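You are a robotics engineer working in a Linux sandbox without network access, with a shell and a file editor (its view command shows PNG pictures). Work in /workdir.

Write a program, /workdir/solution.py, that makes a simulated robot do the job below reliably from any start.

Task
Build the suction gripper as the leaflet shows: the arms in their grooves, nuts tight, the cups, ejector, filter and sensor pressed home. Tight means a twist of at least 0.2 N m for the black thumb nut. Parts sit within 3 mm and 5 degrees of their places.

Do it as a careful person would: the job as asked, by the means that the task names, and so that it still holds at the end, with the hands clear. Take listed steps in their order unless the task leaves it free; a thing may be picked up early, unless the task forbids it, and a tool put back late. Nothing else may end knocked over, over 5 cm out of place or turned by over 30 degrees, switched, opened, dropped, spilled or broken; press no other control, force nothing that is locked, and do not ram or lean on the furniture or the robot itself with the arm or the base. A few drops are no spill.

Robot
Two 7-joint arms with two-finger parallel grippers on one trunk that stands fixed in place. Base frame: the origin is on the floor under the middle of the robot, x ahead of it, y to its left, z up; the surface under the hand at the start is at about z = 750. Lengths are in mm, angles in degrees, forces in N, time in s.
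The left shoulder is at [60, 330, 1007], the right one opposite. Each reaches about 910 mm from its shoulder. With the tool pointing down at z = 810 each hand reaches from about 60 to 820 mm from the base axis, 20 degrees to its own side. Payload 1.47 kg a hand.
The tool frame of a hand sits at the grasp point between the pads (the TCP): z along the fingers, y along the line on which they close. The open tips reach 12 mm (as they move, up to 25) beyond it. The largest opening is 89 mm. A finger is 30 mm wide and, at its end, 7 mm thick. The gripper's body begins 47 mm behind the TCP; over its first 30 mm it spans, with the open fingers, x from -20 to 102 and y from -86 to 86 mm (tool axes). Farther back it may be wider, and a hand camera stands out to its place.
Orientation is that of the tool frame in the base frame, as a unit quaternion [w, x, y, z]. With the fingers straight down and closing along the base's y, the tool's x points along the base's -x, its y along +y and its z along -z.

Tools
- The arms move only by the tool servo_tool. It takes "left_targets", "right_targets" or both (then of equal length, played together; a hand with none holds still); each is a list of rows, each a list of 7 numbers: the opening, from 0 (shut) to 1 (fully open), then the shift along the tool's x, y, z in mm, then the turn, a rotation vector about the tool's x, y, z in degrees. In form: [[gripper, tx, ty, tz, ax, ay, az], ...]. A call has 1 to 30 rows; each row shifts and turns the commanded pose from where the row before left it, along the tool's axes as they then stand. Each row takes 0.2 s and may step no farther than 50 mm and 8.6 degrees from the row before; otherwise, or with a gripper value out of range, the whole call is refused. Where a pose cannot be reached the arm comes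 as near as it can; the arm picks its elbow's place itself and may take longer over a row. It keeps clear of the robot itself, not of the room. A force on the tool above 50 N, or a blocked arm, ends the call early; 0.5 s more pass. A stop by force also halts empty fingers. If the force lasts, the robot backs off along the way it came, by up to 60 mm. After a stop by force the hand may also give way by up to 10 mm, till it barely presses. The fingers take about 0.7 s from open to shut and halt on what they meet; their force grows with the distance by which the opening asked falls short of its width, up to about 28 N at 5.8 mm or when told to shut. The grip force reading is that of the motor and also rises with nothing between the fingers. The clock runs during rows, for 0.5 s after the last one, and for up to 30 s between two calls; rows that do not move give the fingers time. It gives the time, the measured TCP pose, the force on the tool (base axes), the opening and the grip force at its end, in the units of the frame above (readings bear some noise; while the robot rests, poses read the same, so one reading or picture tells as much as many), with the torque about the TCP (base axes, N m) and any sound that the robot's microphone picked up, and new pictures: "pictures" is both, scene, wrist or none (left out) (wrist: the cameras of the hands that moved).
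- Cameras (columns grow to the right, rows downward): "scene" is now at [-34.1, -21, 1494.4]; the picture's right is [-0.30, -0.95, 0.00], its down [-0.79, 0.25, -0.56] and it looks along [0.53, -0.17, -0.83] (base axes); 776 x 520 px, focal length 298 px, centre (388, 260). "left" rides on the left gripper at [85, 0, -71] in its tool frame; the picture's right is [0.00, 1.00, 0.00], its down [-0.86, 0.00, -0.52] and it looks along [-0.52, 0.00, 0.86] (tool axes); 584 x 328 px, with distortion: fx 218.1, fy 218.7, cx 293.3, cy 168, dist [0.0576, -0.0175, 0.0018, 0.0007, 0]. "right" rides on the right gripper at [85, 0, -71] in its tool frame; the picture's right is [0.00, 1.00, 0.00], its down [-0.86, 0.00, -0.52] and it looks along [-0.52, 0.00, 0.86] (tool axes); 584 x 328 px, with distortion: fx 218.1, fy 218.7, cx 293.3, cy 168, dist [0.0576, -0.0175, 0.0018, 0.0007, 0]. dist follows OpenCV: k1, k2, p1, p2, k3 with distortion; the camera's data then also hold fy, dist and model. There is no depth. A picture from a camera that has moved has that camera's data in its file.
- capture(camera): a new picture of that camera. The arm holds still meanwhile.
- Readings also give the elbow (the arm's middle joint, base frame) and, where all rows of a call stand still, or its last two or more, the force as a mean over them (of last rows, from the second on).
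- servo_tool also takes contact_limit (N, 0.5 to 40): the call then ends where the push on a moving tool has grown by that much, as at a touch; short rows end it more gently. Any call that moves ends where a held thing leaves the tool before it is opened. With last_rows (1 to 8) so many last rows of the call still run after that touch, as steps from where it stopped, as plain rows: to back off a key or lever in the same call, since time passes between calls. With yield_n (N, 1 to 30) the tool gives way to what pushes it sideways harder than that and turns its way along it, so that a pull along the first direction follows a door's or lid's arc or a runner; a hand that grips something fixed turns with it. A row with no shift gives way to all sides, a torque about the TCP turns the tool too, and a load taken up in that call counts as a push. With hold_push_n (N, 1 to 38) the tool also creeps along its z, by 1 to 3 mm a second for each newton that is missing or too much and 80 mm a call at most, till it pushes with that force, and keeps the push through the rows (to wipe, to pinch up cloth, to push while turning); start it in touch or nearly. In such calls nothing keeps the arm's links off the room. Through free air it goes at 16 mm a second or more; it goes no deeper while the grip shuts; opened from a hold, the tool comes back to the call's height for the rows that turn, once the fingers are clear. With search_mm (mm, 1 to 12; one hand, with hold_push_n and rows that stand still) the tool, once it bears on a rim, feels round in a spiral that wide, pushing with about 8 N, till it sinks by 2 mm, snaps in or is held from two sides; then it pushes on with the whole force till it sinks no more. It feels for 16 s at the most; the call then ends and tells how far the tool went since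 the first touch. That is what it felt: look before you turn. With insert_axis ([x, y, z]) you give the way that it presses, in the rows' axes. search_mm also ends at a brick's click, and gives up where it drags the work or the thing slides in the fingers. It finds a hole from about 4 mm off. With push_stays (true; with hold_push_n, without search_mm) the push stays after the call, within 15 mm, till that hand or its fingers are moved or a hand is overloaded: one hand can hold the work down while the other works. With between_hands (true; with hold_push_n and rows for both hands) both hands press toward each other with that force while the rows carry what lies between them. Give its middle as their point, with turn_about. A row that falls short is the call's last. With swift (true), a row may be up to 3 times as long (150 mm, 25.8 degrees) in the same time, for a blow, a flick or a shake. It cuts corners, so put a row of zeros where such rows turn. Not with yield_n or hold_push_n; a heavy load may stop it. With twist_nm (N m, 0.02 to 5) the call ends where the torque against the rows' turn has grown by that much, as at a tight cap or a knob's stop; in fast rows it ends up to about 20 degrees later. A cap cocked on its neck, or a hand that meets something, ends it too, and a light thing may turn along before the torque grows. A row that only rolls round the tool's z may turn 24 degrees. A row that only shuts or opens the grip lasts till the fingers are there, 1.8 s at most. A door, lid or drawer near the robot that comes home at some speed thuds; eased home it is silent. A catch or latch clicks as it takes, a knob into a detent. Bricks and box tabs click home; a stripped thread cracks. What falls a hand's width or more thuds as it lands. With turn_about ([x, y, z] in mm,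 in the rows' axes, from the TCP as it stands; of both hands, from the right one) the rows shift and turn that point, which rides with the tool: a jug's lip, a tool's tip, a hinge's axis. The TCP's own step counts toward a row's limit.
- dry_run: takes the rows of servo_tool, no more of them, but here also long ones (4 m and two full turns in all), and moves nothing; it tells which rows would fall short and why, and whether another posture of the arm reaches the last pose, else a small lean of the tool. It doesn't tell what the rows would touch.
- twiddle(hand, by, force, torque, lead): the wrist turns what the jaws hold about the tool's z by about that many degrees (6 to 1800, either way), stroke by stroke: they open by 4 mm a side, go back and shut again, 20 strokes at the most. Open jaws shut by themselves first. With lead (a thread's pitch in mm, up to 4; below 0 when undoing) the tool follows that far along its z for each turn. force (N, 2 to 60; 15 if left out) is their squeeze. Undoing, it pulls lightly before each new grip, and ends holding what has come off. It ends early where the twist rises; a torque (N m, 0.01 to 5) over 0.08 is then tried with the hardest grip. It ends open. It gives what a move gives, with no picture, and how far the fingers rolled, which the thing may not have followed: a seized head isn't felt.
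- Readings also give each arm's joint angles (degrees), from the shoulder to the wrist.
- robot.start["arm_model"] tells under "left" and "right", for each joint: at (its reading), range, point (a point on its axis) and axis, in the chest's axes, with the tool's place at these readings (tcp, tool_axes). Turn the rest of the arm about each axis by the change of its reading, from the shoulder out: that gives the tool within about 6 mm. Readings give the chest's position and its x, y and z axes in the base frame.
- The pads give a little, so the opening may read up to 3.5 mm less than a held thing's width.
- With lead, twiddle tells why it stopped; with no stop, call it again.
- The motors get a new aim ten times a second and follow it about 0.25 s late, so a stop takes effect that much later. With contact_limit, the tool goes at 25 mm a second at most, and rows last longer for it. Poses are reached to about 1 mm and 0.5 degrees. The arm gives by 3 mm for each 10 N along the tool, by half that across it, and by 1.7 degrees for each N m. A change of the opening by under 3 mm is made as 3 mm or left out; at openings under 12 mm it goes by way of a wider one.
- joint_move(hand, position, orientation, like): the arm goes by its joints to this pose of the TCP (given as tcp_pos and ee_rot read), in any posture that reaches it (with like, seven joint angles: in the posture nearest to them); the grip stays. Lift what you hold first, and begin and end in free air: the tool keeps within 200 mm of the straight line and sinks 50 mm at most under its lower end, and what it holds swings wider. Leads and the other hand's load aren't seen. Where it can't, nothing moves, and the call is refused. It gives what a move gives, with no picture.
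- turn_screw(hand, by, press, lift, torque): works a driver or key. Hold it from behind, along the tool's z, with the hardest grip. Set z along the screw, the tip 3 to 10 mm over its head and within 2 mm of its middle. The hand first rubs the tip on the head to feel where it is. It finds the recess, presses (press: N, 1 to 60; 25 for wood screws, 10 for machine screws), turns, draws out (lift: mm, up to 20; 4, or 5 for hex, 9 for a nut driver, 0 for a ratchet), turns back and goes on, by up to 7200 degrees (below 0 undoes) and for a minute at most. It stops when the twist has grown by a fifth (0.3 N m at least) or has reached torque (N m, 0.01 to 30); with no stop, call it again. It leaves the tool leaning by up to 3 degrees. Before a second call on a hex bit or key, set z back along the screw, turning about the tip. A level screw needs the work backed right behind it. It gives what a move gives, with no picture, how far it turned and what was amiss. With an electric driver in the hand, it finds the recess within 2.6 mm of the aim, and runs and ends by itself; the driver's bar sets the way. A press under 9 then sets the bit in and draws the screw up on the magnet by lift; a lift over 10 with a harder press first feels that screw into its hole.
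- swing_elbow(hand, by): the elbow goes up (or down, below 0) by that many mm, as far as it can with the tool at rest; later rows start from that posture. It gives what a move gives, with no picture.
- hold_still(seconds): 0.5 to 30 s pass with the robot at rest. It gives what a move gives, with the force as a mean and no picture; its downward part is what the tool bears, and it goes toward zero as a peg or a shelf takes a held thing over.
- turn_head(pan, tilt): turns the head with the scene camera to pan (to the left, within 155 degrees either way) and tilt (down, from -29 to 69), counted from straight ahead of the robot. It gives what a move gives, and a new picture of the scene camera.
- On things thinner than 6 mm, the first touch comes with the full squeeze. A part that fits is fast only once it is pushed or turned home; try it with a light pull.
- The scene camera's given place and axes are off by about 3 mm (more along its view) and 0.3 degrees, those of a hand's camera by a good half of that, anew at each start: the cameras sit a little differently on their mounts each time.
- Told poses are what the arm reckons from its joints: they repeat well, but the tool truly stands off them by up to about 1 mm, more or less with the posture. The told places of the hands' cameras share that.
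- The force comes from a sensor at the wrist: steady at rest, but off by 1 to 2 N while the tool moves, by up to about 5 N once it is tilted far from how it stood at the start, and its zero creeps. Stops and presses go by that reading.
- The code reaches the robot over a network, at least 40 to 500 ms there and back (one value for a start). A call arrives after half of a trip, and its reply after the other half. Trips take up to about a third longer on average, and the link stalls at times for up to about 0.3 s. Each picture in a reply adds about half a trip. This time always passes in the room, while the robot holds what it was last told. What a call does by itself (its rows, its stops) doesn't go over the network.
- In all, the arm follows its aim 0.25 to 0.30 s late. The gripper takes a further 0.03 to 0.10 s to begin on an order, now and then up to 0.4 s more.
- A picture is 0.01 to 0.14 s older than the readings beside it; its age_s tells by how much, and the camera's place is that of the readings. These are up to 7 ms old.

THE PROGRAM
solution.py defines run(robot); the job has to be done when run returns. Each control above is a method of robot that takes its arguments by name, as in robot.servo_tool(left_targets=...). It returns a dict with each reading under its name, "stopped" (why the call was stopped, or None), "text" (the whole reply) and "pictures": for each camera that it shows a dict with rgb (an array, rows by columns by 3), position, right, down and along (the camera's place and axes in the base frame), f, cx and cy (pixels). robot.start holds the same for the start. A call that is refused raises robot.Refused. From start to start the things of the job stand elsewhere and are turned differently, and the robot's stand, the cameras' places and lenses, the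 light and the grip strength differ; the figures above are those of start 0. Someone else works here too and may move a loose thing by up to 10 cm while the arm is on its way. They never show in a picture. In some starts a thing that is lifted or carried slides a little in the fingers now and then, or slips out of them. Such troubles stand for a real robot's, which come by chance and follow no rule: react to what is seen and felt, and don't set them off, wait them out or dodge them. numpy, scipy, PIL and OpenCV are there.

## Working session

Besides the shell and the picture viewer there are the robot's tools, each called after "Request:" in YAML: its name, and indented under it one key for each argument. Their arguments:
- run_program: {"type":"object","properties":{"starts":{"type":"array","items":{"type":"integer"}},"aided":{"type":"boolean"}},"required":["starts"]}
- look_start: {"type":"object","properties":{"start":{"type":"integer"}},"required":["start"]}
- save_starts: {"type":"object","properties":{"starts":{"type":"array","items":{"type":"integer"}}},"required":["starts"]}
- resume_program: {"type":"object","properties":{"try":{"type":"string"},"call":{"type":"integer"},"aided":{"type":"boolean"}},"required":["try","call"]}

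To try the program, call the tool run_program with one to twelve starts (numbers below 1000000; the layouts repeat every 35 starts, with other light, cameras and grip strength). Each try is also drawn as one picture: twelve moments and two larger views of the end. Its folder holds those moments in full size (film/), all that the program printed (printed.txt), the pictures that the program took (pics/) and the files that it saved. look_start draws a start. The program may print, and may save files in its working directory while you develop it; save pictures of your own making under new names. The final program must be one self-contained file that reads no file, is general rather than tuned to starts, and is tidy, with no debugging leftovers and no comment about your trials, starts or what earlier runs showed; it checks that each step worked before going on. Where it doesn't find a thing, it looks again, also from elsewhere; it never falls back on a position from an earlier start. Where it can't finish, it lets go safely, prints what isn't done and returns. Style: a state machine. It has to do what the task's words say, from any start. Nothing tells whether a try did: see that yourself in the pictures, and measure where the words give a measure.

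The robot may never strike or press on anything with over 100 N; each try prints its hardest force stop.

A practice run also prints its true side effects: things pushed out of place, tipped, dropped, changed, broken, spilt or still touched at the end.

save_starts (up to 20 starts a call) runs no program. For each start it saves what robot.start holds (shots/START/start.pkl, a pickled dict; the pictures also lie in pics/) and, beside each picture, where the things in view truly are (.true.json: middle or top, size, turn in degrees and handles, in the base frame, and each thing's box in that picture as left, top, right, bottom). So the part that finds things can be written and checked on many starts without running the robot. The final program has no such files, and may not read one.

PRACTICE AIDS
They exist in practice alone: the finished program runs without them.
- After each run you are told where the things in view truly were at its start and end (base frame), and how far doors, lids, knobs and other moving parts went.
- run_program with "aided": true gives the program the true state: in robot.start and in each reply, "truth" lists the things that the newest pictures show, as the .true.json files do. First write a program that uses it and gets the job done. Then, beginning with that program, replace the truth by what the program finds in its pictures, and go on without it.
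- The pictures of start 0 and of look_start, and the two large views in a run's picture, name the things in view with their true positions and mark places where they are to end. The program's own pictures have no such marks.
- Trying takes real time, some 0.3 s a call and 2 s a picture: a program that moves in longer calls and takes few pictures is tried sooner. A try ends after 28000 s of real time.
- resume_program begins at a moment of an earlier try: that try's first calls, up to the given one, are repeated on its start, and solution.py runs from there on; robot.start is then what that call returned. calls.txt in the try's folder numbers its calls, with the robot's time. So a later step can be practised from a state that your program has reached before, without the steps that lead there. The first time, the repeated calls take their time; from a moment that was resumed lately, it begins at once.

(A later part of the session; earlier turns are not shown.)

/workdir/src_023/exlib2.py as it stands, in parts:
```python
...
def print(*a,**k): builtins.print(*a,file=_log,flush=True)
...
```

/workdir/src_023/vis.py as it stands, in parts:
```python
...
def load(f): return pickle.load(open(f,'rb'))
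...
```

```bash
cd /workdir; cat src/g_job.py
```

```text
# ---------------------------------------------------------------- the job

class Job:
    """The state machine. Each state is a method that gives the next state."""
    FIRST_STATION = vec(490, 170, 1100), vec(580, 190, 750)
    STATIONS = np.array([((-290, 150, 290), (-220, 170, 0)), ((-90, 390, 280), (-50, 340, 0)),
                         ((120, 300, 290), (50, 250, 0)), ((90, 50, 300), (20, 50, 0))], float)
    SPOTS = vec((0, 0), (1.6, 0), (-1.6, 0), (0, 1.4), (0, -1.4), (3.2, 0), (-3.2, 0),
                (1.8, 1.5), (-1.8, -1.5), (-1.8, 1.5), (1.8, -1.5))
    MOST_TOURS, MOST_TRIES, MOST_MISHAPS = 10, 16, 40
    TWIST, PUSH = 0.3, 32

    def __init__(self, robot):
        self.link, self.world = Link(robot), World()
        self.hands = {side: Hand(self.link, side) for side in SHOULDER}
        self.pilot = Pilot(self.world, self.hands)
        self.random = np.random.default_rng(0)
        self.count = collections.Counter()
        self.hand = self.hands['left']
        self.slot = self.route = self.hold = self.stop = None
        self.part = self.held = None        # the part in work and, while it is held, its pose in the tool's frame
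        self.grasped = None                 # that pose as the grasp has left it
        self.hint = None                    # where a part has gone missing
        self.failed = []                    # (side, tool pose) of holds that haven't worked

    def run(self):
        state = self.survey
        while state:
            try:
                state = state()
            except (Mishap, ArithmeticError, ValueError, IndexError) as mishap:
                print(f'{mishap}.')
                state = self.recover if self.may_try('mishaps', self.MOST_MISHAPS) else self.finish

    def may_try(self, what, most):
        self.count[what] += 1
        return self.count[what] <= most

    # ------------------------------------------------------------ looking

    def look(self):
        picture = self.link.call('capture', camera=self.hand.side)['pictures'][self.hand.side]
        view = View(self.hand, picture)
        if self.held:
            self.part.pose = view.tool @ self.held
        if self.world.board:
            view.balance(self.world.things())
        return view

    def look_from(self, eye, target):
        """A list of the view from eye toward target; it is empty if the hand in work can't get there."""
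        along = unit(target - eye)
        right, rolls = unit(across(Y, along)), np.arange(0, 360, 15)
        cameras = Pose(np.stack([right, np.cross(along, right), along], -1) @ spin(2, rolls), eye)
        tools = cameras @ CAMERA_MOUNT.inverse()
        joints, costs = best_posture(self.hand.side, tools)
        clear = (Room(self.world, []).gaps(tools, FULL_OPENING, False, 20) > 20) & (angle(tools.axis, -Z) < 62)
        costs = np.where(clear, costs + 2 * np.sin(np.radians(rolls)) ** 2, np.inf)
        for best in np.argsort(costs)[:min(3, np.isfinite(costs).sum())]:
            with contextlib.suppress(NoWay):
                self.pilot.travel(self.hand, tools[best], joints[best])
                self.hand.set_opening(FULL_OPENING)
                return [self.look()]
        return []

    def look_around(self, point, out, up, bearings):
        """Views of a point from several sides, by the hand on its side."""
        self.hand = self.hands['left' if point[1] > 0 else 'right']
        back = bearing(SHOULDER[self.hand.side] - point)
        return [view for turned_by in bearings
                for view in self.look_from(point + up * Z + out * heading(back + turned_by), point)]

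    def look_closely(self, slot):
        """Two close views of a slot, about square to each other; the first is taken from here if that will do."""
        point = self.world.seat(slot)(slot.kind.solid.middle)
        eye = (self.hand.pose @ CAMERA_MOUNT).inverse()(point)
        if norm(eye) > 220 or angle(eye, Z) > 30:
            return self.look_around(point, 85, 145, (-45, 45)) or self.look_around(point, 85, 200, (0,))
        views = [self.look()]
        for out in heading(bearing(views[0].camera.pos - point) + vec(90, -90, 60, -60)):
            if len(views) < 2:
                views += self.look_from(point + 145 * Z + 85 * out, point)
        return views

    def tour(self):
        """Views of the whole bench by both hands; each tour stands a little elsewhere than the one before."""
        views, stray = [], 40 * min(self.count['tours'] - 1, 1.5)
        for self.hand in sorted(self.hands.values(), key=lambda hand: hand is not self.hand):
            def visit(station, frame):
                eye, target = frame(station * self.pilot.outward(self.hand))
                shift = stray * self.random.normal(size=3) * (1, 1, 0.3)
                views.extend(self.look_from(eye + shift, target + across(shift, Z) * self.random.uniform(-1, 1.5)))

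            visit(np.array(self.FIRST_STATION), Pose())
            if self.world.board or self.world.find_board(views):
                for station in self.STATIONS:
                    visit(station, self.world.board)
        return views

    def see_held(self, view):
        """Looks how the part has shifted and turned in the fingers since the grasp. The camera can't tell a shift
        along its line of sight, so a shift that it sees is put down mostly to the part's weight."""
        kind, tool = self.part.kind, view.tool
        if kind.is_arm and abs(self.grasped.rot[1, 0]) > 0.5:
            return      # held by a nipple, the arm swivels freely, and it comes level as it is set down
        grasped = squeezed(kind, self.grasped, view.width)
        plain, down = unit(np.cross(Y, grasped(kind.solid.middle) - self.hand.camera.pos)), across(-tool.rot[2], Y)
        slide = unit(plain + 5 * dot(plain, down) * down)
        moves = scipy.linalg.block_diag([slide, Y, np.cross(slide, Y)], np.eye(3))
        pivots = np.arange(-30, 31, 6) if kind.is_arm else np.arange(-12, 13, 6)
        rolls, pinched = [0], (TIP - 6) * Z
        if kind.is_cup:             # the pads squash it
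            tool = tool @ Pose(np.diag([1, min(1, (view.width + 1) / np.ptp(grasped(kind.solid.skin(1.5))[:, 1])), 1]))
        if kind is ORANGE_CUP:      # they meet only its rim, on which it can roll as well
            rolls, pinched = np.arange(-24, 25, 6), grasped(kind.solid.high[2] * Z)
        fit = Fit([(kind.solid, Pose())], tool @ grasped, (1.2, 0.3, 0.2, 0.7 + rolls[-1] / 12, pivots[-1] / 8, 0.7),
                  frame=tool @ Pose(pos=pinched), moves=moves)
        seen, _ = self.world.trace(self.part, [view], fit, grid((0, -3.5, 3.5), [0], [0], rolls, pivots, [0]))
        self.held = tool.inverse() @ seen
        self.part.pose = view.tool @ self.held
        if norm(turn_of(grasped.rot.T @ self.held.rot)) > 8:
            self.grasped = self.held

    def see_slot(self, slot, views):
        """Corrects where the body, or the board, and the slot's arm are."""
        if slot in self.world.sockets:
            self.world.follow_board(views)
        elif not self.world.follow_body(views):
            self.world.body_lost = True
            raise Mishap('the body is not where it was')
        if slot.carrier:
            self.world.follow_arm(slot.carrier, views)

    # ------------------------------------------------------------ moving

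    def bias(self, side, tools):
        """The added cost of holds like those that have failed, and of those far from where the hand is."""
        def likeness_to(pose, shift, twist):
            turned_by = np.degrees(np.arccos(np.clip((np.einsum('nij,ij->n', tools.rot, pose.rot) - 1) / 2, -1, 1)))
            return np.exp(-(norm(tools.pos - pose.pos) / shift) ** 2 - (turned_by / twist) ** 2)

        cost = sum(6 * likeness_to(pose, 12, 25) for failed_side, pose in self.failed if failed_side == side)
        return cost + (2.5 - 2.5 * likeness_to(self.hand.pose, 400, 30) if side == self.hand.side else 3)

    def come_over(self, hold):
        self.hold, self.hand = hold, self.hands[hold.side]
        self.pilot.travel(self.hand, hold.hover, hold.joints)
        self.hand.set_opening(hold.opening)

    def reach_down(self, hold):
        """Takes the open hand from over a hold down to it."""
        hand, out = self.hand, way_out(hold.tool, hold.ducks)
        hand.go(hold.hover, hold.opening)
        for off, stride in (10, 5), (0, 1.5):
            if hand.move(hold.tool.shifted(off * out), stride=stride, contact_limit=4)['stopped']:
                left = dot(hand.pose.pos - hold.tool.pos, out)
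                if left > 2.5:
                    raise Mishap(f'the fingers met something {left:.0f} mm short of the {self.part.kind.name}')
                hand.move(hand.aim.shifted(out))
                break

    def lower(self, by, force):
        """Lowers the hand gently; tells whether it met something."""
        return bool(self.hand.move(self.hand.aim.shifted(-by * Z), stride=1.5, contact_limit=force)['stopped'])

    def withdraw(self, opening=None):
        """Takes the hand up and away from what it has worked on."""
        hand = self.hand
        if opening is not None:
            hand.set_opening(opening)
        out = way_out(hand.aim, self.hold and self.hold.ducks)
        for by, stride in (15, 3), (HOVER - 15, 5):
            if hand.move(hand.aim.shifted(by * out), stride=stride, contact_limit=10)['stopped']:
                raise Mishap(f'the {hand.side} hand was held back')

    def check_held(self):
        if self.hand.width < 6:
            raise Mishap(f'the {self.part.kind.name} is not in the fingers')

    def height_over(self, seat):
        self.check_held()
        return (self.hand.pose @ self.held).pos[2] - seat.pos[2]

    def line_up(self, seat, height):
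        """Moves the part from where it was just seen to stand square over a seat; tells how far off it was."""
        pose = self.part.pose
        if self.part.kind.is_arm:
            rot = seat.rot @ spin(2, 180 * (dot(seat.rot[:, 0], pose.rot[:, 0]) < 0)) @ pose.rot.T
        else:
            rot = turn_between(pose.axis, seat.axis)
        shift = seat.pos + height * Z - pose.pos
        if self.hand.move(self.hand.aim.turned(rot, pose.pos).shifted(shift), stride=5, contact_limit=5)['stopped']:
            self.check_held()
            raise Mishap(f'the {self.part.kind.name} met something over its place')
        return norm(across(shift, Z)) + norm(turn_of(rot)) / 4

    def bear(self, zero, push):
        """Sets how hard the hand pushes down, and yields sideways. zero is the force's reading in free air."""
        hand = self.hand
        return hand.move(hand.aim.shifted(hand.compliance @ (hand.force - zero - push * Z)), stride=0.8)

    def ease_off(self, zero):
        for _ in range(3):
            if norm(self.hand.force - zero) > 2:
                self.bear(zero, 0)

    def press(self, zero, travel):
        """Pushes down harder by steps till something snaps home, then eases off; tells whether the push got firm."""
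        hand, snaps, start, stopped = self.hand, self.link.snaps, self.hand.pose.pos, False
        while True:
            push, gone = max((hand.force - zero)[2], 0), hand.pose.pos - start
            if stopped or self.link.snaps > snaps or push > self.PUSH or -gone[2] > travel:
                break
            step = hand.compliance @ (hand.force - zero - (push + 5) * Z) - Z - across(gone, Z) / 2
            stopped = hand.move(hand.aim.shifted(step), stride=0.8)['stopped']
        self.ease_off(zero)
        return push > self.PUSH - 4

    def is_caught(self):
        """Whether something holds the part against small moves to both sides."""
        hand, middle, line, ends = self.hand, self.hand.aim, unit(across(self.hand.aim.rot[:, 1], Z)), []
        for by in 2, -2:
            hand.move(middle.shifted(by * line), stride=1)
            ends.append(dot(hand.force + hand.pose.pos, line))
        hand.move(middle, stride=1)
        return ends[1] > ends[0]

    def is_fast(self, zero):
        """Whether the part stays against a light pull."""
        self.hand.move(self.hand.aim.shifted(self.hand.compliance @ (6 * Z)), stride=1)
        pull = (zero - self.hand.force)[2]
        self.ease_off(zero)
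        return pull > 3

    def slide_on(self, slot):
        """Lowers an arm over its stud, feeling round if it sticks."""
        hand, seat = self.hand, self.world.seat(slot)
        self.lower(self.height_over(seat) + 1.5, 6)
        if self.height_over(seat) > 3:
            hand.servo([[0] * 7] * 3, hold_push_n=10, search_mm=5, insert_axis=(hand.pose.rot.T @ -Z).tolist())
            hand.aim = hand.pose
        return self.height_over(seat) < slot.entry / 2

    def probe(self, slot, zero):
        """Lowers the part where it is and leans on it; tells whether it has found its stud, nipple or hole."""
        seat = self.world.seat(slot)
        if not self.lower(self.height_over(seat) - slot.slack + 5, 2.5):
            raise Mishap(f'the {self.part.kind.name} met nothing at its place')
        touched = self.height_over(seat)
        if touched < slot.entry - 4:
            return True
        for push in (4, 7, 9) if slot.snaps else (3, 5):
            self.bear(zero, push)
            if touched - self.height_over(seat) > 1.3:
                return True
        return False

    def feel_in(self, slot, zero):
        """Probes at spots round the place, the nearest first, and then takes the part as deep as it will go.
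        Tells whether it stays there."""
        hand, seat, snaps = self.hand, self.world.seat(slot), self.link.snaps
        over, line = hand.aim, unit(across(hand.aim.rot[:, 1], Z))
        for number, spot in enumerate(self.SPOTS):
            if number:
                hand.move(hand.aim.shifted((over.pos[2] - hand.aim.pos[2]) * Z), stride=3)
                hand.move(over.shifted(spot @ [np.cross(Z, line), line]), stride=3)
            if self.probe(slot, zero):
                break
        else:
            return False
        if slot.snaps:
            self.press(zero, slot.entry + 2)
        else:
            self.ease_off(zero)
            self.lower(max(self.height_over(seat) - slot.slack, 0) + 2, 3)
        if self.link.snaps > snaps:
            return True
        if self.part.kind.is_cup:
            return self.is_fast(zero)
        return self.height_over(seat) < slot.entry - 2.8 and self.is_caught()

    def straighten(self, slot):
        """Turns a cup that the fingers hold on its nipple till it stands upright."""
        for _ in range(3):
            views = [self.look()]
            self.see_slot(slot, views)
            if not self.world.follow_part(slot, views) or self.world.astray(slot) or self.world.misfit(slot)[1] < 1.5:
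                return
            pose = slot.part.pose
            upright = self.hand.aim.turned(turn_between(pose.axis, self.world.seat(slot).axis), pose.pos + 5 * Z)
            self.hand.move(upright, stride=1, contact_limit=8)

    def leave(self, pose, slot=None):
        """Notes that the part is no longer carried."""
        self.held, self.part.views = None, []
        self.world.put(self.part, pose, slot)

    # ------------------------------------------------------------ states

    def survey(self):
        """Finds the board, the body and the parts."""
        if not self.may_try('tours', self.MOST_TOURS):
            return self.finish
        views = self.tour()
        if not views or not self.world.map_bench(views):
            self.world.board = None
            return self.survey
        self.world.detect(views)
        return self.choose

    def search(self):
        """Looks for what has gone missing: first near where it was, then all over."""
        world, slot, hint, self.hint = self.world, self.slot, self.hint, None
        if slot.tried and not slot.part and world.missing(slot.kind) and not world.body_lost:
            views = self.look_closely(slot)
            self.see_slot(slot, views)
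            world.find_seated(slot, views)
            if slot.part:
                return self.choose
        if hint is not None:
            views = self.look_around(vec(*hint[:2], world.board.pos[2]), 105, 260, (-70, 70))
        elif self.may_try('tours', self.MOST_TOURS):
            views = self.tour()
        else:
            return self.finish
        if views:
            if world.follow_body(views) or hint is None and world.find_body(views):
                world.body_lost = False
            world.weed(views)
            world.detect(views, True, max(self.count['tours'] - 3, 0))
        self.count['searches'] += hint is None
        return self.choose

    def choose(self):
        """Picks the next thing to do for the first slot that isn't done."""
        world = self.world
        self.slot = slot = next((slot for slot in world.slots if not slot.done), None)
        if not slot:
            return self.inspect
        unseen = any(map(world.missing, KINDS)) and self.count['searches'] < 1
        if world.body_lost or not slot.part and (unseen or not world.loose(slot.kind)):
            return self.search
        if not self.may_try(slot, self.MOST_TRIES):
            return self.finish
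        if slot.part:
            return self.verify if slot.kind.is_arm else self.fasten
        for self.part, waits in errands(world, slot):
            self.route = Route(world, self.part, waits, self.bias)
            self.hold = self.route.pick()
            if self.hold:
                self.count['approaches'] = 0
                return self.approach
        print(f'There is no way to take the {slot.kind.name} where it lies.')
        for part in world.loose(slot.kind):
            world.given_up.append(part)
            world.forget(part)
        return self.search

    def approach(self):
        """Goes over the part and looks at it from close by."""
        self.come_over(self.hold)
        view, before = self.look(), self.part.middle
        if not self.world.refresh(self.part, view):
            print(f'The {self.part.kind.name} is not where it was.')
            self.world.given_up.append(self.part)
            self.failed.append((self.hold.side, self.hold.tool))
            return self.miss_part(self.part.middle)
        hold = self.hold = self.route.pick()
        if not hold or not self.may_try('approaches', 4):
            return self.choose
        near = norm(hold.hover.pos - view.tool.pos) < 25 and norm(turn_of(view.tool.rot.T @ hold.tool.rot)) < 25
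        steady = norm(self.part.middle - before) < 8 or self.count['approaches'] > 2
        return self.grasp if near and steady and hold.side == self.hand.side else self.approach

    def miss_part(self, hint):
        self.world.forget(self.part)
        self.held, self.hint, self.count['searches'] = None, hint, 0
        return self.search

    def grasp(self):
        """Takes the part and lifts it."""
        hand, hold = self.hand, self.hold
        self.reach_down(hold)
        hand.set_opening(0)
        self.held = self.grasped = Pose(pos=(hand.pose.inverse() @ hold.tool).pos * (1, 0, 1)) @ hold.grip.inverse()
        self.count['troubles with this grip'] = 0
        self.check_held()
        self.world.put(self.part, self.part.pose)
        self.withdraw()
        self.check_held()
        return self.carry

    def carry(self):
        """Looks how the part sits in the fingers, and takes it over its next stop."""
        self.check_held()
        self.see_held(self.look())
        found = self.route.leads_on and self.route.place(self.hand.side, self.held.inverse())
        if not found:
            return self.lay_down
        self.stop, self.hold = found
        self.slot.tried |= self.stop.slot is self.slot
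        clear = 27 + (self.stop.slot.entry if self.stop.slot else 0)
        self.pilot.travel(self.hand, self.hold.tool.shifted(clear * Z), self.hold.joints, self.part)
        self.check_held()
        return self.mount if self.stop.slot else self.set_down

    def set_down(self):
        """Leaves the part at a free spot."""
        self.see_held(self.look())
        self.line_up(self.stop.pose, 6)
        self.lower(6.5, 3)
        self.check_held()
        self.leave(self.stop.rest)
        self.part.put_aside = True
        self.withdraw(self.hold.opening)
        return self.choose

    def lay_down(self):
        """Leaves the part at a free spot, tilted just as it is held."""
        hand, spot, yaws = self.hand, self.route.free_spot(), np.arange(-150, 181, 30)
        pose = hand.pose @ self.held
        under = vec(*pose(self.part.kind.solid.middle)[:2], pose(self.part.kind.solid.skin(5))[:, 2].min())
        tools = Pose(spin(2, yaws), spot + 60 * Z) @ hand.pose.shifted(-under)
        joints, costs = best_posture(hand.side, tools, -60)
        best = (costs + abs(yaws) / 30).argmin()
        self.part.pose = pose
        self.pilot.travel(hand, tools[best], joints[best], self.part)
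        return self.let_go

    def let_go(self):
        """Lowers the part on to whatever is under it and leaves it there."""
        if self.hand.width > 6:
            self.lower(np.clip(self.hand.pose.pos[2] - TABLE_TOP, 0, 300), 3)
        then = self.miss_part(self.hand.pose.pos)
        self.withdraw(self.hold.opening)
        return then

    def mount(self):
        """Lines the part up over its slot."""
        slot, grasped = self.stop.slot, self.grasped
        for number, height in enumerate((12, 4, 4, 4, 4)):
            view = self.look()
            self.check_held()
            self.see_slot(slot, [view])
            self.see_held(view)
            if self.grasped is not grasped:
                raise Mishap(f'the {self.part.kind.name} has turned in the fingers')
            if self.line_up(self.world.seat(slot), slot.entry + height) < 1 and number > 1:
                break
        return self.insert

    def insert(self):
        """Puts the part in, and lets it go once it is felt to stay."""
        slot, kind, snaps = self.stop.slot, self.part.kind, self.link.snaps
        if not (self.slide_on(slot) if kind.is_arm else self.feel_in(slot, self.hand.force)):
            raise Mishap(f'the {kind.name} did not go in')
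        fast = kind.is_cup or self.link.snaps > snaps
        self.leave(self.world.seat(slot).shifted((not fast) * slot.slack * Z), slot)
        slot.fast = fast
        if kind.is_cup:
            self.straighten(slot)
        self.withdraw(self.hold.opening)
        return self.verify if slot is self.slot else self.choose

    def verify(self):
        """Looks at the part in its slot."""
        slot, world, self.part = self.slot, self.world, self.slot.part
        views = self.look_closely(slot)
        self.see_slot(slot, views)
        if not world.follow_part(slot, views):
            print(f'The {slot.name} is not in its place.')
            return self.miss_part(world.seat(slot).pos)
        leeway = min(self.count[slot, 'checks'] / 3, 1)
        self.count[slot, 'checks'] += 1
        slot.done = (slot.fast or slot.kind.is_arm) and world.sits_well(slot, 2.3 + leeway / 2, 3 + 1.5 * leeway)
        if slot.done:
            print(f'The {slot.name} is in place.')
            self.failed = []
        elif world.astray(slot) or slot.kind.is_arm:
            world.put(slot.part, slot.part.pose)
        return self.choose

    def fasten(self):
        """Turns a nut tight, presses a fitting home with the fingertips, or a cup by a new grip on it."""
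        slot, kind, self.part = self.slot, self.slot.kind, self.slot.part
        grips = turning_grips() if kind is NUT else seating_grips(kind) if kind.is_cup else pressing_grips(kind)
        for _ in range(2):
            upright = self.world.seat(slot).shifted(self.world.misfit(slot)[0][2] * Z)
            hold = best_hold(grips.holds(Room(self.world, [self.part]), upright, 1, bias=self.bias))
            if not hold:
                raise Mishap(f'the {slot.name} is out of reach')
            self.come_over(hold)
            self.see_slot(slot, [self.look()])
        self.reach_down(hold)
        zero, snaps = self.hand.force, self.link.snaps
        if kind is NUT:
            slot.fast = self.tighten()
        elif kind.is_cup:
            self.hand.set_opening(0)
            if not (slot.fast and self.world.sits_well(slot, 2.3, 14)):
                slot.fast = self.press(zero, slot.entry + 4) or self.link.snaps > snaps
            self.straighten(slot)
            self.hand.set_opening(hold.opening)
        else:
            self.lower(14, 3)
            slot.fast = self.press(zero, slot.entry + 2) or self.link.snaps > snaps
        self.withdraw()
        return self.verify

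    def tighten(self):
        hand = self.hand
        for _ in range(4):
            reply = self.link.call('twiddle', hand=hand.side, by=1800, lead=1, torque=self.TWIST)
            hand.aim, hand.opening = hand.pose, hand.width
            if reply['stopped']:
                return 'torque' in reply['stopped']
        return False

    def inspect(self):
        """Looks over the whole gripper once more, and closely at what seems amiss."""
        world = self.world
        if self.may_try('inspections', 4):
            halves = world.body(grid([0], (70, -70), [95]))
            views = [view for half in halves for view in self.look_around(half, 130, 170, (-60, 60))]
            world.follow_body(views)
            for self.slot in world.slots:
                chosen = world.best_views(views, self.slot.part.middle, 3)
                if chosen and not (world.follow_part(self.slot, chosen) and world.sits_well(self.slot, 3, 5)):
                    return self.verify
        return self.finish

    def recover(self):
        """Gets the hand clear after a mishap. A part that is still held gets a second try, and then a new grip."""
        hand = self.hand
        if self.hold:
            self.failed.append((self.hold.side, self.hold.tool))
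        hand.aim = hand.pose
        if not self.held:
            self.withdraw(max(hand.opening, self.hold.opening if self.hold else 0))
            return self.choose if self.world.leaflet else self.survey
        if hand.width < 6 or not self.may_try('troubles with this grip', 3):
            return self.let_go
        self.withdraw()
        return self.lay_down if self.world.body_lost or self.count['troubles with this grip'] > 1 else self.carry

    def finish(self):
        """Lets go of what is still held, takes the hands clear and tells what isn't done."""
        for step in [self.lay_down, self.let_go] if self.held else []:
            with contextlib.suppress(Mishap):
                step()
        for hand in self.hands.values():
            with contextlib.suppress(Mishap):
                self.pilot.park(hand)
        undone = [slot.name for slot in self.world.slots if not slot.done]
        print('Not done: ' + ', '.join(undone) + '.' if undone else 'The gripper is built.')


def run(robot):
    Job(robot).run()
```

```bash
cd /workdir; cat src/f_plan.py
```

```text
# ---------------------------------------------------------------- planning

TIP = 25.0          # how far the fingers reach beyond the TCP when they hold a part
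HOVER = 55.0        # from how far off a grasp is looked at
STOPOVER = 10.0     # the cost of setting a part down for a new grip


def thinned(points, spacing):
    return points[np.unique(np.round(points / spacing), axis=0, return_index=True)[1]]


@functools.lru_cache(maxsize=None)
def gripper_points(width):
    """Points on the fingertips, on the rest of the gripper, on the wrist, and in the middle of the pads' ends."""
    tips = jaws(width).skin(5.5)
    rest = np.r_[jaws(width).skin(12), PALM.skin(16)]
    wrist = grid((-100, -50, 0, 50, 100), (-30, 30), (-200, -250))
    pads = grid((-4, 4), (-width / 2, width / 2), [fingertip(width) - 6])
    return thinned(tips[tips[:, 2] > -15], 3), thinned(rest[rest[:, 2] < -8], 9), wrist, pads


def way_out(tool, ducks=False):
    """The way along which a part slides out from between the pads: the steepest, or a flat one as the tool leans."""
    way = Z + 1.8 * unit(across(-tool.axis, Z)) if ducks else Z
    return unit(across(way, tool.rot[..., 1]))


class Room:
    """What the gripper has to keep clear of: with a margin or, snugly, with hardly any and brushing the cloth."""
    MARGINS = {False: (4, 10, 30), True: (2, 6, 26)}
    ducks = False

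    def __init__(self, world, without, more=()):
        self.world, self.more = world, more
        self.reliefs = self.with_margins(lambda snug: world.relief(without, snug).plus(more))

    def overhangs(self):
        return Relief.level(0).plus([*self.world.overhangs(), *self.more]).widened(2)

    def with_margins(self, relief_for):
        return {snug: list(map(relief_for(snug).widened, margins)) for snug, margins in self.MARGINS.items()}

    def gaps(self, tools, width, snug, least, target=()):
        """How far the gripper is from things at each pose; it isn't worked out in full under least.
        The target counts for the fingertips alone, without a margin round it. The pads always keep off
        cloth, lest they pinch it."""
        reliefs = [self.reliefs[snug][0].plus(target), *self.reliefs[snug][1:], self.reliefs[False][0]]
        gaps = np.full(len(tools), np.inf)
        for relief, points, spare in zip(reliefs, gripper_points(round(width)), (0, 3, 20, 0)):
            todo = np.flatnonzero(gaps >= least)
            for batch in np.array_split(todo, len(todo) // 400 + 1):
                gaps[batch] = np.minimum(gaps[batch], relief.gaps(tools[batch](points)).min(-1) - spare)
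        return gaps

    def way_points(self, snug):
        """How far along the way out the gripper is checked, against which room, and whether snugly."""
        return (15, self, snug), (45, self, snug)

    def lets_out(self, points, ways):
        """For each way out, whether a part with these points can be taken along it."""
        return np.full(len(ways), self.overhangs.gaps(points + HOVER * Z).min() > 0)


class LowRoom(Room):
    """The room for a hand that ducks under the beam and the arms."""
    ducks = True

    def __init__(self, world, without):
        self.above = Room(world, without)
        self.reliefs = self.with_margins(lambda snug: world.vault(without, snug))

    def way_points(self, snug):
        return (15, self, snug), (35, self, snug), (HOVER, self.above, False)

    def lets_out(self, points, ways):
        return np.min([room.reliefs[snug][0].gaps(thinned(points, 6) + off * ways[:, None]).min(-1)
                       for off, room, snug in self.way_points(True)], 0) > 0


@dataclass
class Hold:
    """A way for a hand to hold a part at some pose."""
    cost: float
    side: str
    tool: Pose
    grip: Pose              # the tool in the part's frame
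    joints: np.ndarray
    opening: float
    ducks: bool

    @property
    def hover(self):
        return self.tool.shifted(HOVER * way_out(self.tool, self.ducks))


@dataclass
class Grips:
    """Poses of the tool in a part's frame, with their costs."""
    kind: Kind
    tools: Pose
    costs: np.ndarray
    span: float = None      # what the jaws open round, if not the part's width

    def __post_init__(self):
        self.span = self.kind.width if self.span is None else self.span
        self.shut = self.kind.squashed or self.span

    def spun(self, pose):
        """The poses that look like this one, as the part is alike all round or from both ends."""
        spins = np.arange(0, 360, 180 if self.kind.is_arm else 15)
        if not self.kind.is_arm and 50 < angle(pose.axis, Z) < 130:
            pose = tumbled(self.kind, guess_of(self.kind, pose))
            spins = grid((0, 180), (0, -6, 6, -13, 13, -22, 22, -32, 32)).sum(1)
        return pose @ Pose(spin(2, spins))

    def holds(self, room, pose, least, sides=tuple(SHOULDER), bias=None):
        """For each side, the best hold with each grip on a part at this pose, as one Hold of arrays.
        least is the gap that the fingers should keep over things."""
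        tools = Pose.stack([self.spun(pose)[:, None] @ self.tools])
        lean, roll = angle(tools.axis, -Z), abs(90 - angle(tools.rot[..., 1], Z))
        costs = np.where((lean < 61.5) & (roll < 36), (lean / 40) ** 2 + (roll / 15) ** 2, np.inf)
        costs += np.resize(self.costs, len(tools))
        todo = np.flatnonzero(np.isfinite(costs))
        _, samples, groups = np.unique(np.round(np.c_[tools.rot[todo].reshape(-1, 9) * 20, tools.pos[todo] / 50]),
                                       axis=0, return_index=True, return_inverse=True)
        reach = {side: np.full(len(tools), np.inf) for side in sides}
        for side in sides:
            nearer = tools[todo[samples]].shifted(5 * unit(SHOULDER[side] - pose.pos))
            reach[side][todo] = best_posture(side, nearer, HOVER)[1][groups.ravel()]
        todo = np.flatnonzero(np.isfinite(np.min(list(reach.values()), 0)))
        openings = np.zeros(len(tools))
        tight, openings[todo] = self._tightness(room, pose, tools[todo], least)
        costs[todo] += tight
        found, count = {}, len(self.tools)
        for side in sides:
            own = np.where(np.isfinite(reach[side]), costs, np.inf) + (bias(side, tools) if bias else 0)
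            best = (own + reach[side]).reshape(-1, count).argmin(0) * count + np.arange(count)
            joints, total, todo = np.zeros((count, 7)), own[best], np.isfinite(own[best])
            joints[todo], awkward = best_posture(side, tools[best[todo]], HOVER)
            total[todo] += awkward
            found[side] = Hold(total, side, tools[best], self.tools, joints, openings[best], room.ducks)
        return found

    def _tightness(self, room, pose, tools, least):
        """The cost of how near to things the gripper comes at each pose, and the opening to come with."""
        costs, openings = np.full(len(tools), np.inf), np.zeros(len(tools))
        target, out, floor = [(self.kind.solid, pose)], way_out(tools, room.ducks), least - 1.7
        shut = room.gaps(tools, self.shut, True, floor)
        shut[~room.lets_out(pose(self.kind.solid.skin(5)), out)] = -np.inf
        for more, snug, dearer in (22, False, 0), (11, False, 2.5), (7, True, 7):
            opening = self.span and self.span + more
            todo = np.flatnonzero((shut >= floor) & (costs > dearer))
            gaps = np.minimum(shut[todo], room.gaps(tools[todo], opening, snug, floor, target))
            for off, there, snug_there in room.way_points(snug):
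                swept = (room.ducks | (out[todo, 2] < 0.99)) & (gaps >= floor)
                on_way = tools[todo[swept]].shifted(off * out[todo[swept]])
                gaps[swept] = np.minimum(gaps[swept], there.gaps(on_way, opening, snug_there, floor, target))
            cost = dearer + 0.4 * np.maximum(least + 2.5 - gaps, 0) + 2.5 * np.maximum(least - gaps, 0)
            better = (gaps >= floor) & (cost < costs[todo])
            costs[todo[better]], openings[todo[better]] = cost[better], opening
        return costs, openings


def best_hold(holds, extra=None):
    """The cheapest of the holds, counting extra for each side and grip; None if there is none."""
    totals = {side: hold.cost + (extra[side] if extra else 0) for side, hold in holds.items()}
    side = min(totals, key=lambda side: totals[side].min())
    hold, i = holds[side], totals[side].argmin()
    if np.isfinite(totals[side][i]):
        return Hold(totals[side][i], side, hold.tool[i], hold.grip[i], hold.joints[i], hold.opening[i], hold.ducks)


def pinch(kind, tool):
    """Shuts the pads on a part from a pose in its frame: gives the centred pose and what it costs to carry
    the part so, or None if the pads would have no sure hold."""
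    skin = kind.solid.skin(1.5)
    points = tool.inverse()(skin)
    x, y, z = points.T
    inset = np.min([15 - abs(x), TIP - z, z - TIP + 36, FULL_OPENING / 2 - abs(y)], 0)
    crest = (skin[:, 2] <= 14) | (abs(skin[:, 1]) < 0.1) if kind.is_arm else abs(skin[:, 0]) < 0.1
    patches, reaches, depth = [], [], np.inf
    for side in y, -y:
        reaches.append(min(side[inset > -3.5].max(initial=-99), kind.squashed / 2 or 99))
        touching = crest & (inset > 2) & (side > reaches[-1] - (0.4 if kind.is_arm else 1))
        patches.append(points[touching][:, ::2])
        depth = min(depth, inset[touching].max(initial=0))
    if not depth or sum(reaches) > kind.width + 8 or ((z < -40) & (abs(y) < 60) & (x > -45) & (x < 115)).any():
        return None
    centres = np.array([patch.mean(0) for patch in patches])
    skew = norm(centres[0] - centres[1]) / sum(reaches)
    if not 0 <= skew < 0.5:
        return None
    centre, shift = centres.mean(0), (reaches[0] - reaches[1]) / 2
    extent = min(3.5 * norm(patch.std(0)) for patch in patches)
    lever = norm(tool.inverse()(kind.solid.middle) - vec(centre[0], shift, centre[1]))
    cost = 10 / (2 + extent) + 8 / depth + (lever / 30) ** 2 + (centre[0] / 10) ** 2 + 6 * skew
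    return tool @ Pose(pos=shift * Y), cost


def squeezed(kind, pose, width):
    """A part's pose in the tool's frame once the pads have shut to this width: an arm's bar rolls toward lying flat."""
    if not kind.is_arm or abs(pose.rot[1, 0]) > 0.5:
        return pose
    askew = 45 - (np.degrees(np.arctan2(pose.rot[1, 2], pose.rot[1, 1])) + 45) % 90
    rolled = pose @ Pose(pos=7 * Z) @ Pose(spin(0, -askew * np.linspace(0, 1, 20))) @ Pose(pos=-7 * Z)
    return rolled[abs(np.ptp(rolled(kind.solid.corners[0])[..., 1], axis=-1) - width).argmin()]


def aimed(rots, anchor, places):
    """Tool poses with each rotation that bring the anchor to each of the places (x, depth) on the pads."""
    spots = np.c_[places[:, 0], np.zeros(len(places)), TIP - places[:, 1]]
    return Pose.stack([Pose(rots, anchor)[:, None] @ Pose(pos=-spots)])


@functools.lru_cache(maxsize=None)
def carrying_grips(kind):
    height = kind.tips + 6
    if kind.is_arm:
        lean, roll = grid(np.arange(-45, 46, 15), np.arange(-165, 181, 15)).T
        tools = [aimed(spin(0, roll) @ spin(1, 180 + lean), vec(x, 0, height), grid([0], np.arange(0, 16, 3)))
                 for x in (0, -25, 25, -50, 50)]
        yaw, lean = grid((-90, 90), np.arange(-105, 106, 15)).T
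        tools.append(aimed(spin(2, yaw) @ spin(1, 180 + lean), vec(kind.reach, 0, 29),
                           grid(np.arange(-12, 13, 4), np.arange(-3, 16, 2))))
    else:
        places = grid(np.arange(-15, 16, 5), np.arange(-12, 22, 3))
        places[:, 1] += places[:, 0] / 5 % 3
        tools = [aimed(spin(1, 180 + np.arange(-165, 181, 15)), height * Z, places)]
    tools, costs = zip(*filter(None, (pinch(kind, tool) for tool in Pose.stack(tools))))
    return Grips(kind, Pose.stack(tools), np.array(costs))


def endwise_grips(kind):
    """Grips on both ends of a part that lies."""
    leans, places = np.arange(-60, 61, 15), grid(np.arange(-10, 11, 5), (4, 6, 9))
    rots = np.concatenate([spin(2, leans) @ np.array([sign * Y, sign * Z, X]).T for sign in (1, -1)])
    costs = np.tile((places[:, 0] / 6) ** 2 + 12 / places[:, 1], len(rots))
    return Grips(kind, aimed(rots, kind.solid.middle, places), costs, span=kind.solid.high[2])


def turning_grips():
    """Grips with the tool's axis on a nut's."""
    leans = vec(0, -1.5, 1.5, -3, 3, -5, 5)
    return Grips(NUT, aimed(spin(1, 180 + leans), 13 * Z, grid([0], [8])), leans ** 2)


def seating_grips(kind):
    """Grips on a cup that stands on its nipple."""
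    leans = np.arange(-18, 19, 3)
    return Grips(kind, aimed(spin(1, 180 + leans), kind.solid.high[2] * Z, grid([0], [kind.solid.high[2] - kind.tips])),
                 (leans / 6) ** 2)


def pressing_grips(kind):
    """Poses of the shut fingertips a little above a fitting."""
    leans = np.arange(-24, 25, 6)
    return Grips(kind, aimed(spin(1, 180 + leans), kind.solid.high[2] * Z, grid([0], [-9])), (leans / 8) ** 2, span=0)


def mounting_cost(kind, grips):
    """How ill the grips suit putting a part into its slot."""
    tips = grips(TIP * Z)[..., 2]
    off = grips.inverse()((kind.tips + 6) * Z)
    return ((angle(grips.axis, -Z) / kind.lean) ** 2 + ((90 - angle(grips.rot[..., 1], Z)) / 6) ** 2
            + ((tips - kind.tips) / 6) ** 2 + (off[..., 0] / 12) ** 2 + (off[..., 1] / 6) ** 2)


@dataclass(eq=False)
class Stop:
    """A place to let a part go: a slot, or a free spot where it then comes to rest."""
    pose: Pose
    rest: Pose
    slot: Slot = None
    cost: float = 0.0       # of all that remains to be done from there


class Route:
    """The cheapest way to get a part into a slot, with stops for new grips where they pay; or, if it has to wait,
    to put it aside for that. Further stops are only weighed while the way is dear without them."""

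    def __init__(self, world, part, waits, bias):
        self.world, self.part, self.waits, self.bias = world, part, waits, bias
        self.slot = next(other for other in world.slots if other.kind is part.kind and not other.part)
        self.grips = carrying_grips(part.kind)
        self.room = Room(world, [part])
        self.stops, self.stages, self.leads_on = [], 0, True
        # For each side and grip, the cost from this grasp on, and from a later one on.
        self.onward = {side: np.full(len(self.grips.tools), np.inf) for side in SHOULDER}
        self.later = dict(self.onward)

    def free_spot(self):
        """A place on the bare table before the board with room round it."""
        relief, table = self.world.relief([self.part]), self.world.board.pos[2] - BOARD_THICKNESS
        spots = grid(np.arange(320, 471, 10), np.arange(-350, 351, 10), [table])
        size = norm(self.part.kind.solid.high - self.part.kind.solid.low) / 2
        worth = -0.1 * norm(spots - vec(420, -300 if self.waits else 0, table))
        for over, margin, weight in (1, 15, 4), (BOARD_THICKNESS + 1, 70, 1):
            room = cv2.distanceTransform((relief.heights < table + over).view(np.uint8), cv2.DIST_L2, 5) * Relief.CELL
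            worth += weight * np.minimum(room.ravel()[relief.cells(spots)], size + margin)
        return spots[worth.argmax()]

    def rests(self, upright):
        """Yields, for each way to leave the part standing or lying, the stops that end in it."""
        kind, world, spot = self.part.kind, self.world, self.free_spot()

        def resting(yaw, tilt, drop=0):
            pose = tumbled(kind, np.r_[spot, yaw, (0, tilt) if kind.is_arm else (tilt, 0)])
            return pose.shifted((spot[2] + drop - pose(kind.solid.skin(1.5))[:, 2].min()) * Z)

        if upright and kind in FITTINGS:
            taken = [other.pose.pos for other in world.parts]
            for socket in world.sockets:
                if norm(taken - world.seat(socket).pos).min() > 25:
                    yield [Stop(world.seat(socket), world.seat(socket), socket)]
        elif upright:
            for yaw in (0, 90) if kind.is_arm else (0,):
                yield [Stop(resting(yaw, tilt, abs(tilt) / 8), resting(yaw, 0), cost=(tilt / 15) ** 2)
                       for tilt in ((0, -12, 12, -24, 24) if kind.is_arm else (0,))]
        else:
            tilt = max(rest for rest in kind.rests if rest < 180)
            for yaw in range(0, 360, 45) if kind.is_arm else range(30, 360, 60):
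                yield [Stop(resting(yaw, tilt + more), resting(yaw, tilt), cost=abs(more) / 6)
                       for more in ((0, -15, 58) if kind.is_arm else (0, 12))]

    def deepen(self):
        """Weighs the next stops: the slot itself, then standing rests, then lying ones."""
        self.stages += 1
        seat = self.world.seat(self.slot)
        stops = [Stop(seat, seat, self.slot)] if self.stages == 1 else []
        for group in self.rests(self.stages == 2) if self.stages > 1 else ():
            again = best_hold(self.grips.holds(self.room, group[0].rest, 2.2), self.later)
            for stop in group if again else ():
                stop.cost += STOPOVER + again.cost
                stops.append(stop)
        allowed = self.stages > 1 or not self.waits
        for stop in stops:
            for side, hold in self.placings(stop, self.grips.tools, 1).items():
                self.later[side] = np.minimum(self.later[side], hold.cost)
                if allowed:
                    self.onward[side] = np.minimum(self.onward[side], hold.cost)
        self.stops += stops * allowed

    def placings(self, stop, tools, least, sides=tuple(SHOULDER)):
        kind = self.part.kind
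        costs = stop.cost + (mounting_cost(kind, tools) if stop.slot else np.zeros(len(tools)))
        return Grips(kind, tools, costs).holds(self.room, stop.pose, least, sides, self.bias)

    def enough(self, hold):
        return self.stages == 3 or hold and hold.cost < 6 + (STOPOVER + 5) * self.stages

    def pick(self):
        """The best hold on the part as it lies, from above if that can be done; None if there is none."""
        return self.pick_in(Room(self.world, [self.part])) or self.pick_in(LowRoom(self.world, [self.part]))

    def pick_in(self, room):
        """The best hold that this room allows. Failing that, one that only serves to lay the part elsewhere."""
        kind = self.part.kind
        holds = self.grips.holds(room, self.part.pose, 2.2, bias=self.bias)
        while best_hold(holds) and not self.enough(best_hold(holds, self.onward)):
            self.deepen()
        hold = best_hold(holds, self.onward)
        self.leads_on = bool(hold)
        hold = hold or best_hold(holds)
        if not hold and not kind.is_arm:
            hold = best_hold(endwise_grips(kind).holds(room, self.part.pose, 2.2, bias=self.bias))
        return hold

    def place(self, side, grip):
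        """The best stop for the part as a hand now holds it, and the hold there; None if there is none."""
        options = []
        while True:
            options += [(stop, best_hold(self.placings(stop, grip[None], 0, [side])))
                        for stop in self.stops[len(options):]]
            best = min((option for option in options if option[1]), key=lambda option: option[1].cost, default=None)
            if self.enough(best and best[1]):
                return best
            self.deepen()


def will_be_shadowed(world, part):
    """Whether the part will be hard to get at once those before it are mounted."""
    last = max(number for number, slot in enumerate(world.slots) if slot.kind is part.kind)
    ghosts = [(slot.kind.solid, world.seat(slot)) for slot in world.slots[:last] if not slot.part]
    if min((norm(across(pose(solid.skin(5)) - part.middle, Z)).min() for solid, pose in ghosts), default=999) > 110:
        return False
    now, later = (best_hold(carrying_grips(part.kind).holds(Room(world, world.loose(), things), part.pose, 2.2))
                  for things in ([], ghosts))
    return not later or bool(now) and later.cost > now.cost + 5


def lies_on(upper, lower):
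    def overhang(one, other):
        points = one.pose(one.kind.solid.skin(3))
        gaps = Relief.level(0).plus([other.thing]).gaps(points)
        return ((gaps > -1) & (gaps < 60)).sum()

    return norm(upper.middle - lower.middle) < 180 and overhang(upper, lower) > max(10, overhang(lower, upper))


def errands(world, slot):
    """Yields (part, whether it has to wait) for what may be taken next toward filling a slot, the most fitting first.
    Parts that are to be saved from being built over come before the wanted ones. What lies on one of either comes
    before it, and what lies beside it after it."""
    loose = sorted(world.loose(), key=lambda part: -part.middle[1])
    for part in loose:
        part.stays_free = part.stays_free or not will_be_shadowed(world, part)
    threatened = [part for part in loose if not part.stays_free and part.kind is not slot.kind]
    wanted = sorted((part for part in loose if part.kind is slot.kind), key=lambda part: part.stays_free)
    for group in threatened, wanted:
        for part in group:
            for other in [other for other in loose if other is not part and lies_on(other, part)] + [part]:
                yield other, group is threatened or other not in wanted
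        for part in group:
            distances = {other: norm(other.pose(other.kind.solid.skin(5)) - part.middle).min() for other in loose}
            for other in sorted(loose, key=distances.get):
                if other not in group and distances[other] < 90 and not other.put_aside:
                    yield other, True


class Pilot:
    """Takes the hands through free air; the idle one waits at its side."""
    LIFTS = grid((0, 60), (0,), (35, 70, 130, 200))

    def __init__(self, world, hands):
        self.world, self.hands = world, hands

    @staticmethod
    def outward(hand):
        return vec(1, 1 if hand.side == 'left' else -1, 1)

    def park(self, hand):
        pose = Pose(spin(2, 180 + 40 * self.outward(hand)[1]) @ DOWN, vec(300, 560, 1080) * self.outward(hand))
        if norm(hand.pose.pos - pose.pos) > 20:
            self.fly(hand, pose, best_posture(hand.side, pose[None])[0][0])

    def travel(self, hand, goal, like, load=None):
        for other in self.hands.values():
            if other is not hand:
                self.park(other)
        self.fly(hand, goal, like, load)

    def lifted(self, hand, pose, like):
        """Postures with the tool above a pose, some of them drawn toward the shoulder."""
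        back = unit(across(SHOULDER[hand.side] - pose.pos, Z))
        return list(postures_near(hand.side, pose.shifted(self.LIFTS[:, :1] * back + self.LIFTS[:, 2:] * Z), like))

    def fly(self, hand, goal, like, load=None):
        """Goes to goal by the cheapest of some ways over postures above its two ends and one high up."""
        end = postures_near(hand.side, goal[None], like)
        if not len(end):
            raise NoWay(f'the {hand.side} hand can not reach its aim')
        home = Pose(spin(2, 180) @ DOWN, vec(400, 220, 1100) * self.outward(hand))
        layers = [[hand.joints], self.lifted(hand, hand.pose, hand.joints),
                  list(best_posture(hand.side, home[None])[0]), self.lifted(hand, goal, end[0]), list(end)]
        relief = self.world.relief([load])
        reliefs = relief.widened(4), relief.widened(24)
        points = thinned(np.vstack(gripper_points(round(hand.width))), 10)
        if load:
            points = np.r_[points, thinned((hand.pose.inverse() @ load.pose)(load.kind.solid.skin(5)), 7)]
        ways = [(0.0, layers[0])]
        for layer in layers[1:]:
            ways += [min(((cost + self.leg_cost(hand, way[-1], joints, points, reliefs, bool(load)), way + [joints])
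                          for cost, way in ways), key=lambda pair: pair[0]) for joints in layer]
        cost, way = ways[-1]
        if not np.isfinite(cost):
            raise NoWay(f'the {hand.side} hand has no free way to its aim')
        for start, end in itertools.pairwise(way):
            for joints in np.linspace(start, end, 6 if self.strays(hand, start, end) else 2)[1:]:
                hand.swing(joints)

    @staticmethod
    def strays(hand, start, end):
        """Whether the tool would swing too wide or too low for a single move by the joints."""
        path = forward(hand.side, np.linspace(start, end, 20))[0].pos
        line = path[-1] - path[0]
        along = np.clip(dot(path - path[0], line) / max(dot(line, line), 1), 0, 1)
        wide = norm(path - path[0] - along[:, None] * line).max() > 180
        return wide or path[:, 2].min() < path[(0, -1), 2].min() - 42

    def leg_cost(self, hand, start, end, points, reliefs, loaded):
        """The cost of a move by the joints: inf if it would touch things. A load is best carried low."""
        change = abs(end - start).max()
        tools = forward(hand.side, np.linspace(start, end, int(min(change, 60)) + 4))[0]
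        points, risen = tools(points), np.maximum(np.diff(tools.pos[:, 2]), 0).sum()
        close, wide = (relief.gaps(points).min(-1) for relief in reliefs)
        if close.min() < min(10, close[0] - 1, close[-1] - 1):
            return np.inf
        steps = norm(np.diff(points[:, ::20], axis=0)).max(-1)
        crowded = np.clip(1 - wide[1:] / 30, 0, 1) @ steps
        return 1 + 20 * self.strays(hand, start, end) + change / 60 + crowded / 20 + loaded * risen / 30
```

```bash
cd /workdir; ls runs/023_start1024 runs/023_start1024/pics | head -30; ls runs/023_start1024/pics | wc -l; ls runs/023_start1024/film; cat tmp/seq.py; cat tmp/clean.py
```

```text
runs/023_start1024:
calls.txt
film
film.png
pics
printed.txt
solution.py

runs/023_start1024/pics:
000_left.json
000_left.png
000_right.json
000_right.png
000_scene.json
000_scene.png
004_left.json
004_left.png
006_left.json
006_left.png
010_left.json
010_left.png
012_left.json
012_left.png
014_left.json
014_left.png
018_right.json
018_right.png
021_right.json
021_right.png
023_right.json
334
00_0s.png
01_68s.png
02_93s.png
03_137s.png
04_200s.png
05_282s.png
06_406s.png
07_686s.png
08_999s.png
09_1295s.png
10_1438s.png
11_1665s.png
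import sys,glob,cv2,numpy as np
d='runs/'+sys.argv[1];a,b=int(sys.argv[2]),int(sys.argv[3]);z=float(sys.argv[4]) if len(sys.argv)>4 else 0.55;cols=int(sys.argv[5]) if len(sys.argv)>5 else 5
P=sorted(glob.glob(d+'/pics/*.png'));P=[p for p in P if not p.split('/')[-1].startswith('000')]
C=[l.split() for l in open(d+'/calls.txt') if 'capture' in l]
ims=[]
for p,c in zip(P,C):
    if a<=int(c[0])<=b:
        im=cv2.resize(cv2.imread(p),None,fx=z,fy=z,interpolation=cv2.INTER_AREA if z<1 else cv2.INTER_CUBIC)
        cv2.putText(im,'#%s %ss %s'%(c[0],c[1],p.split('_')[-1][0]),(4,14),0,0.45,(0,0,255),1);ims.append(im)
while len(ims)%cols: ims.append(0*ims[0])
cv2.imwrite('tmp/o.png',np.vstack([np.hstack(ims[i:i+cols]) for i in range(0,len(ims),cols)]))
# replay helpers for clean runs (pics + json): exec after off.py
import json
def pics_of(run):
    d='/workdir/runs/'+run;P=[p for p in sorted(glob.glob(d+'/pics/*.png')) if not p.split('/')[-1].startswith('000')]
    C=[int(l.split()[0]) for l in open(d+'/calls.txt') if 'capture' in l]
    return dict(zip(C,P))
def view_of(p,H,w=None,width=88.8):
    pic={k:(np.array(v) if isinstance(v,list) else v) for k,v in json.load(open(p[:-3]+'json')).items()};pic['rgb']=cv2.imread(p)[...,::-1].copy()
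    h=H[p.split('_')[-1][:-4]];h.width=width;v=View(h,pic)
    if w is not None and w.board: v.balance(w.things())
    return v
def first_world(run):
    P=pics_of(run);H={h:FakeHand(h) for h in SHOULDER};w=World();V=[view_of(P[c],H) for c in list(P)[:10]]
    assert w.map_bench(V);return P,H,w,V
```

```bash
cd /workdir; python tmp/seq.py 023_start1024 530 580 0.6 4; python - <<'E'
import glob,json
d='runs/023_start1024'
P=[p for p in sorted(glob.glob(d+'/pics/*.png')) if not p.split('/')[-1].startswith('000')]
C=[int(l.split()[0]) for l in open(d+'/calls.txt') if 'capture' in l]
for c,p in zip(C,P):
    if 525<c<580:
        j=json.load(open(p[:-3]+'json'));print(c,p,j['position'],j['along'],j['right'])
E
head -3 runs/023_start1024/calls.txt
```

```text
532 runs/023_start1024/pics/580_right.png [569.4, -35.5, 971.4] [0.1285, -0.5211, -0.8438] [0.9649, 0.2623, -0.015]
536 runs/023_start1024/pics/584_right.png [570.0, -35.2, 1026.1] [0.1286, -0.5213, -0.8437] [0.965, 0.262, -0.0148]
539 runs/023_start1024/pics/587_right.png [510.4, -142.5, 1017.9] [0.4906, 0.1333, -0.8611] [0.0652, -0.9911, -0.1163]
562 runs/023_start1024/pics/611_right.png [787.2, -26.0, 926.3] [0.1441, -0.3185, -0.937] [0.9456, -0.2347, 0.2252]
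569 runs/023_start1024/pics/618_right.png [787.3, -25.1, 926.6] [0.1442, -0.319, -0.9368] [0.9456, -0.2347, 0.2254]
573 runs/023_start1024/pics/622_right.png [400.7, 76.9, 901.4] [0.0027, -0.2876, -0.9578] [1.0, 0.0003, 0.0028]
1 3.6 s joint_move
2 9.1 s joint_move
3 9.1 s capture
```

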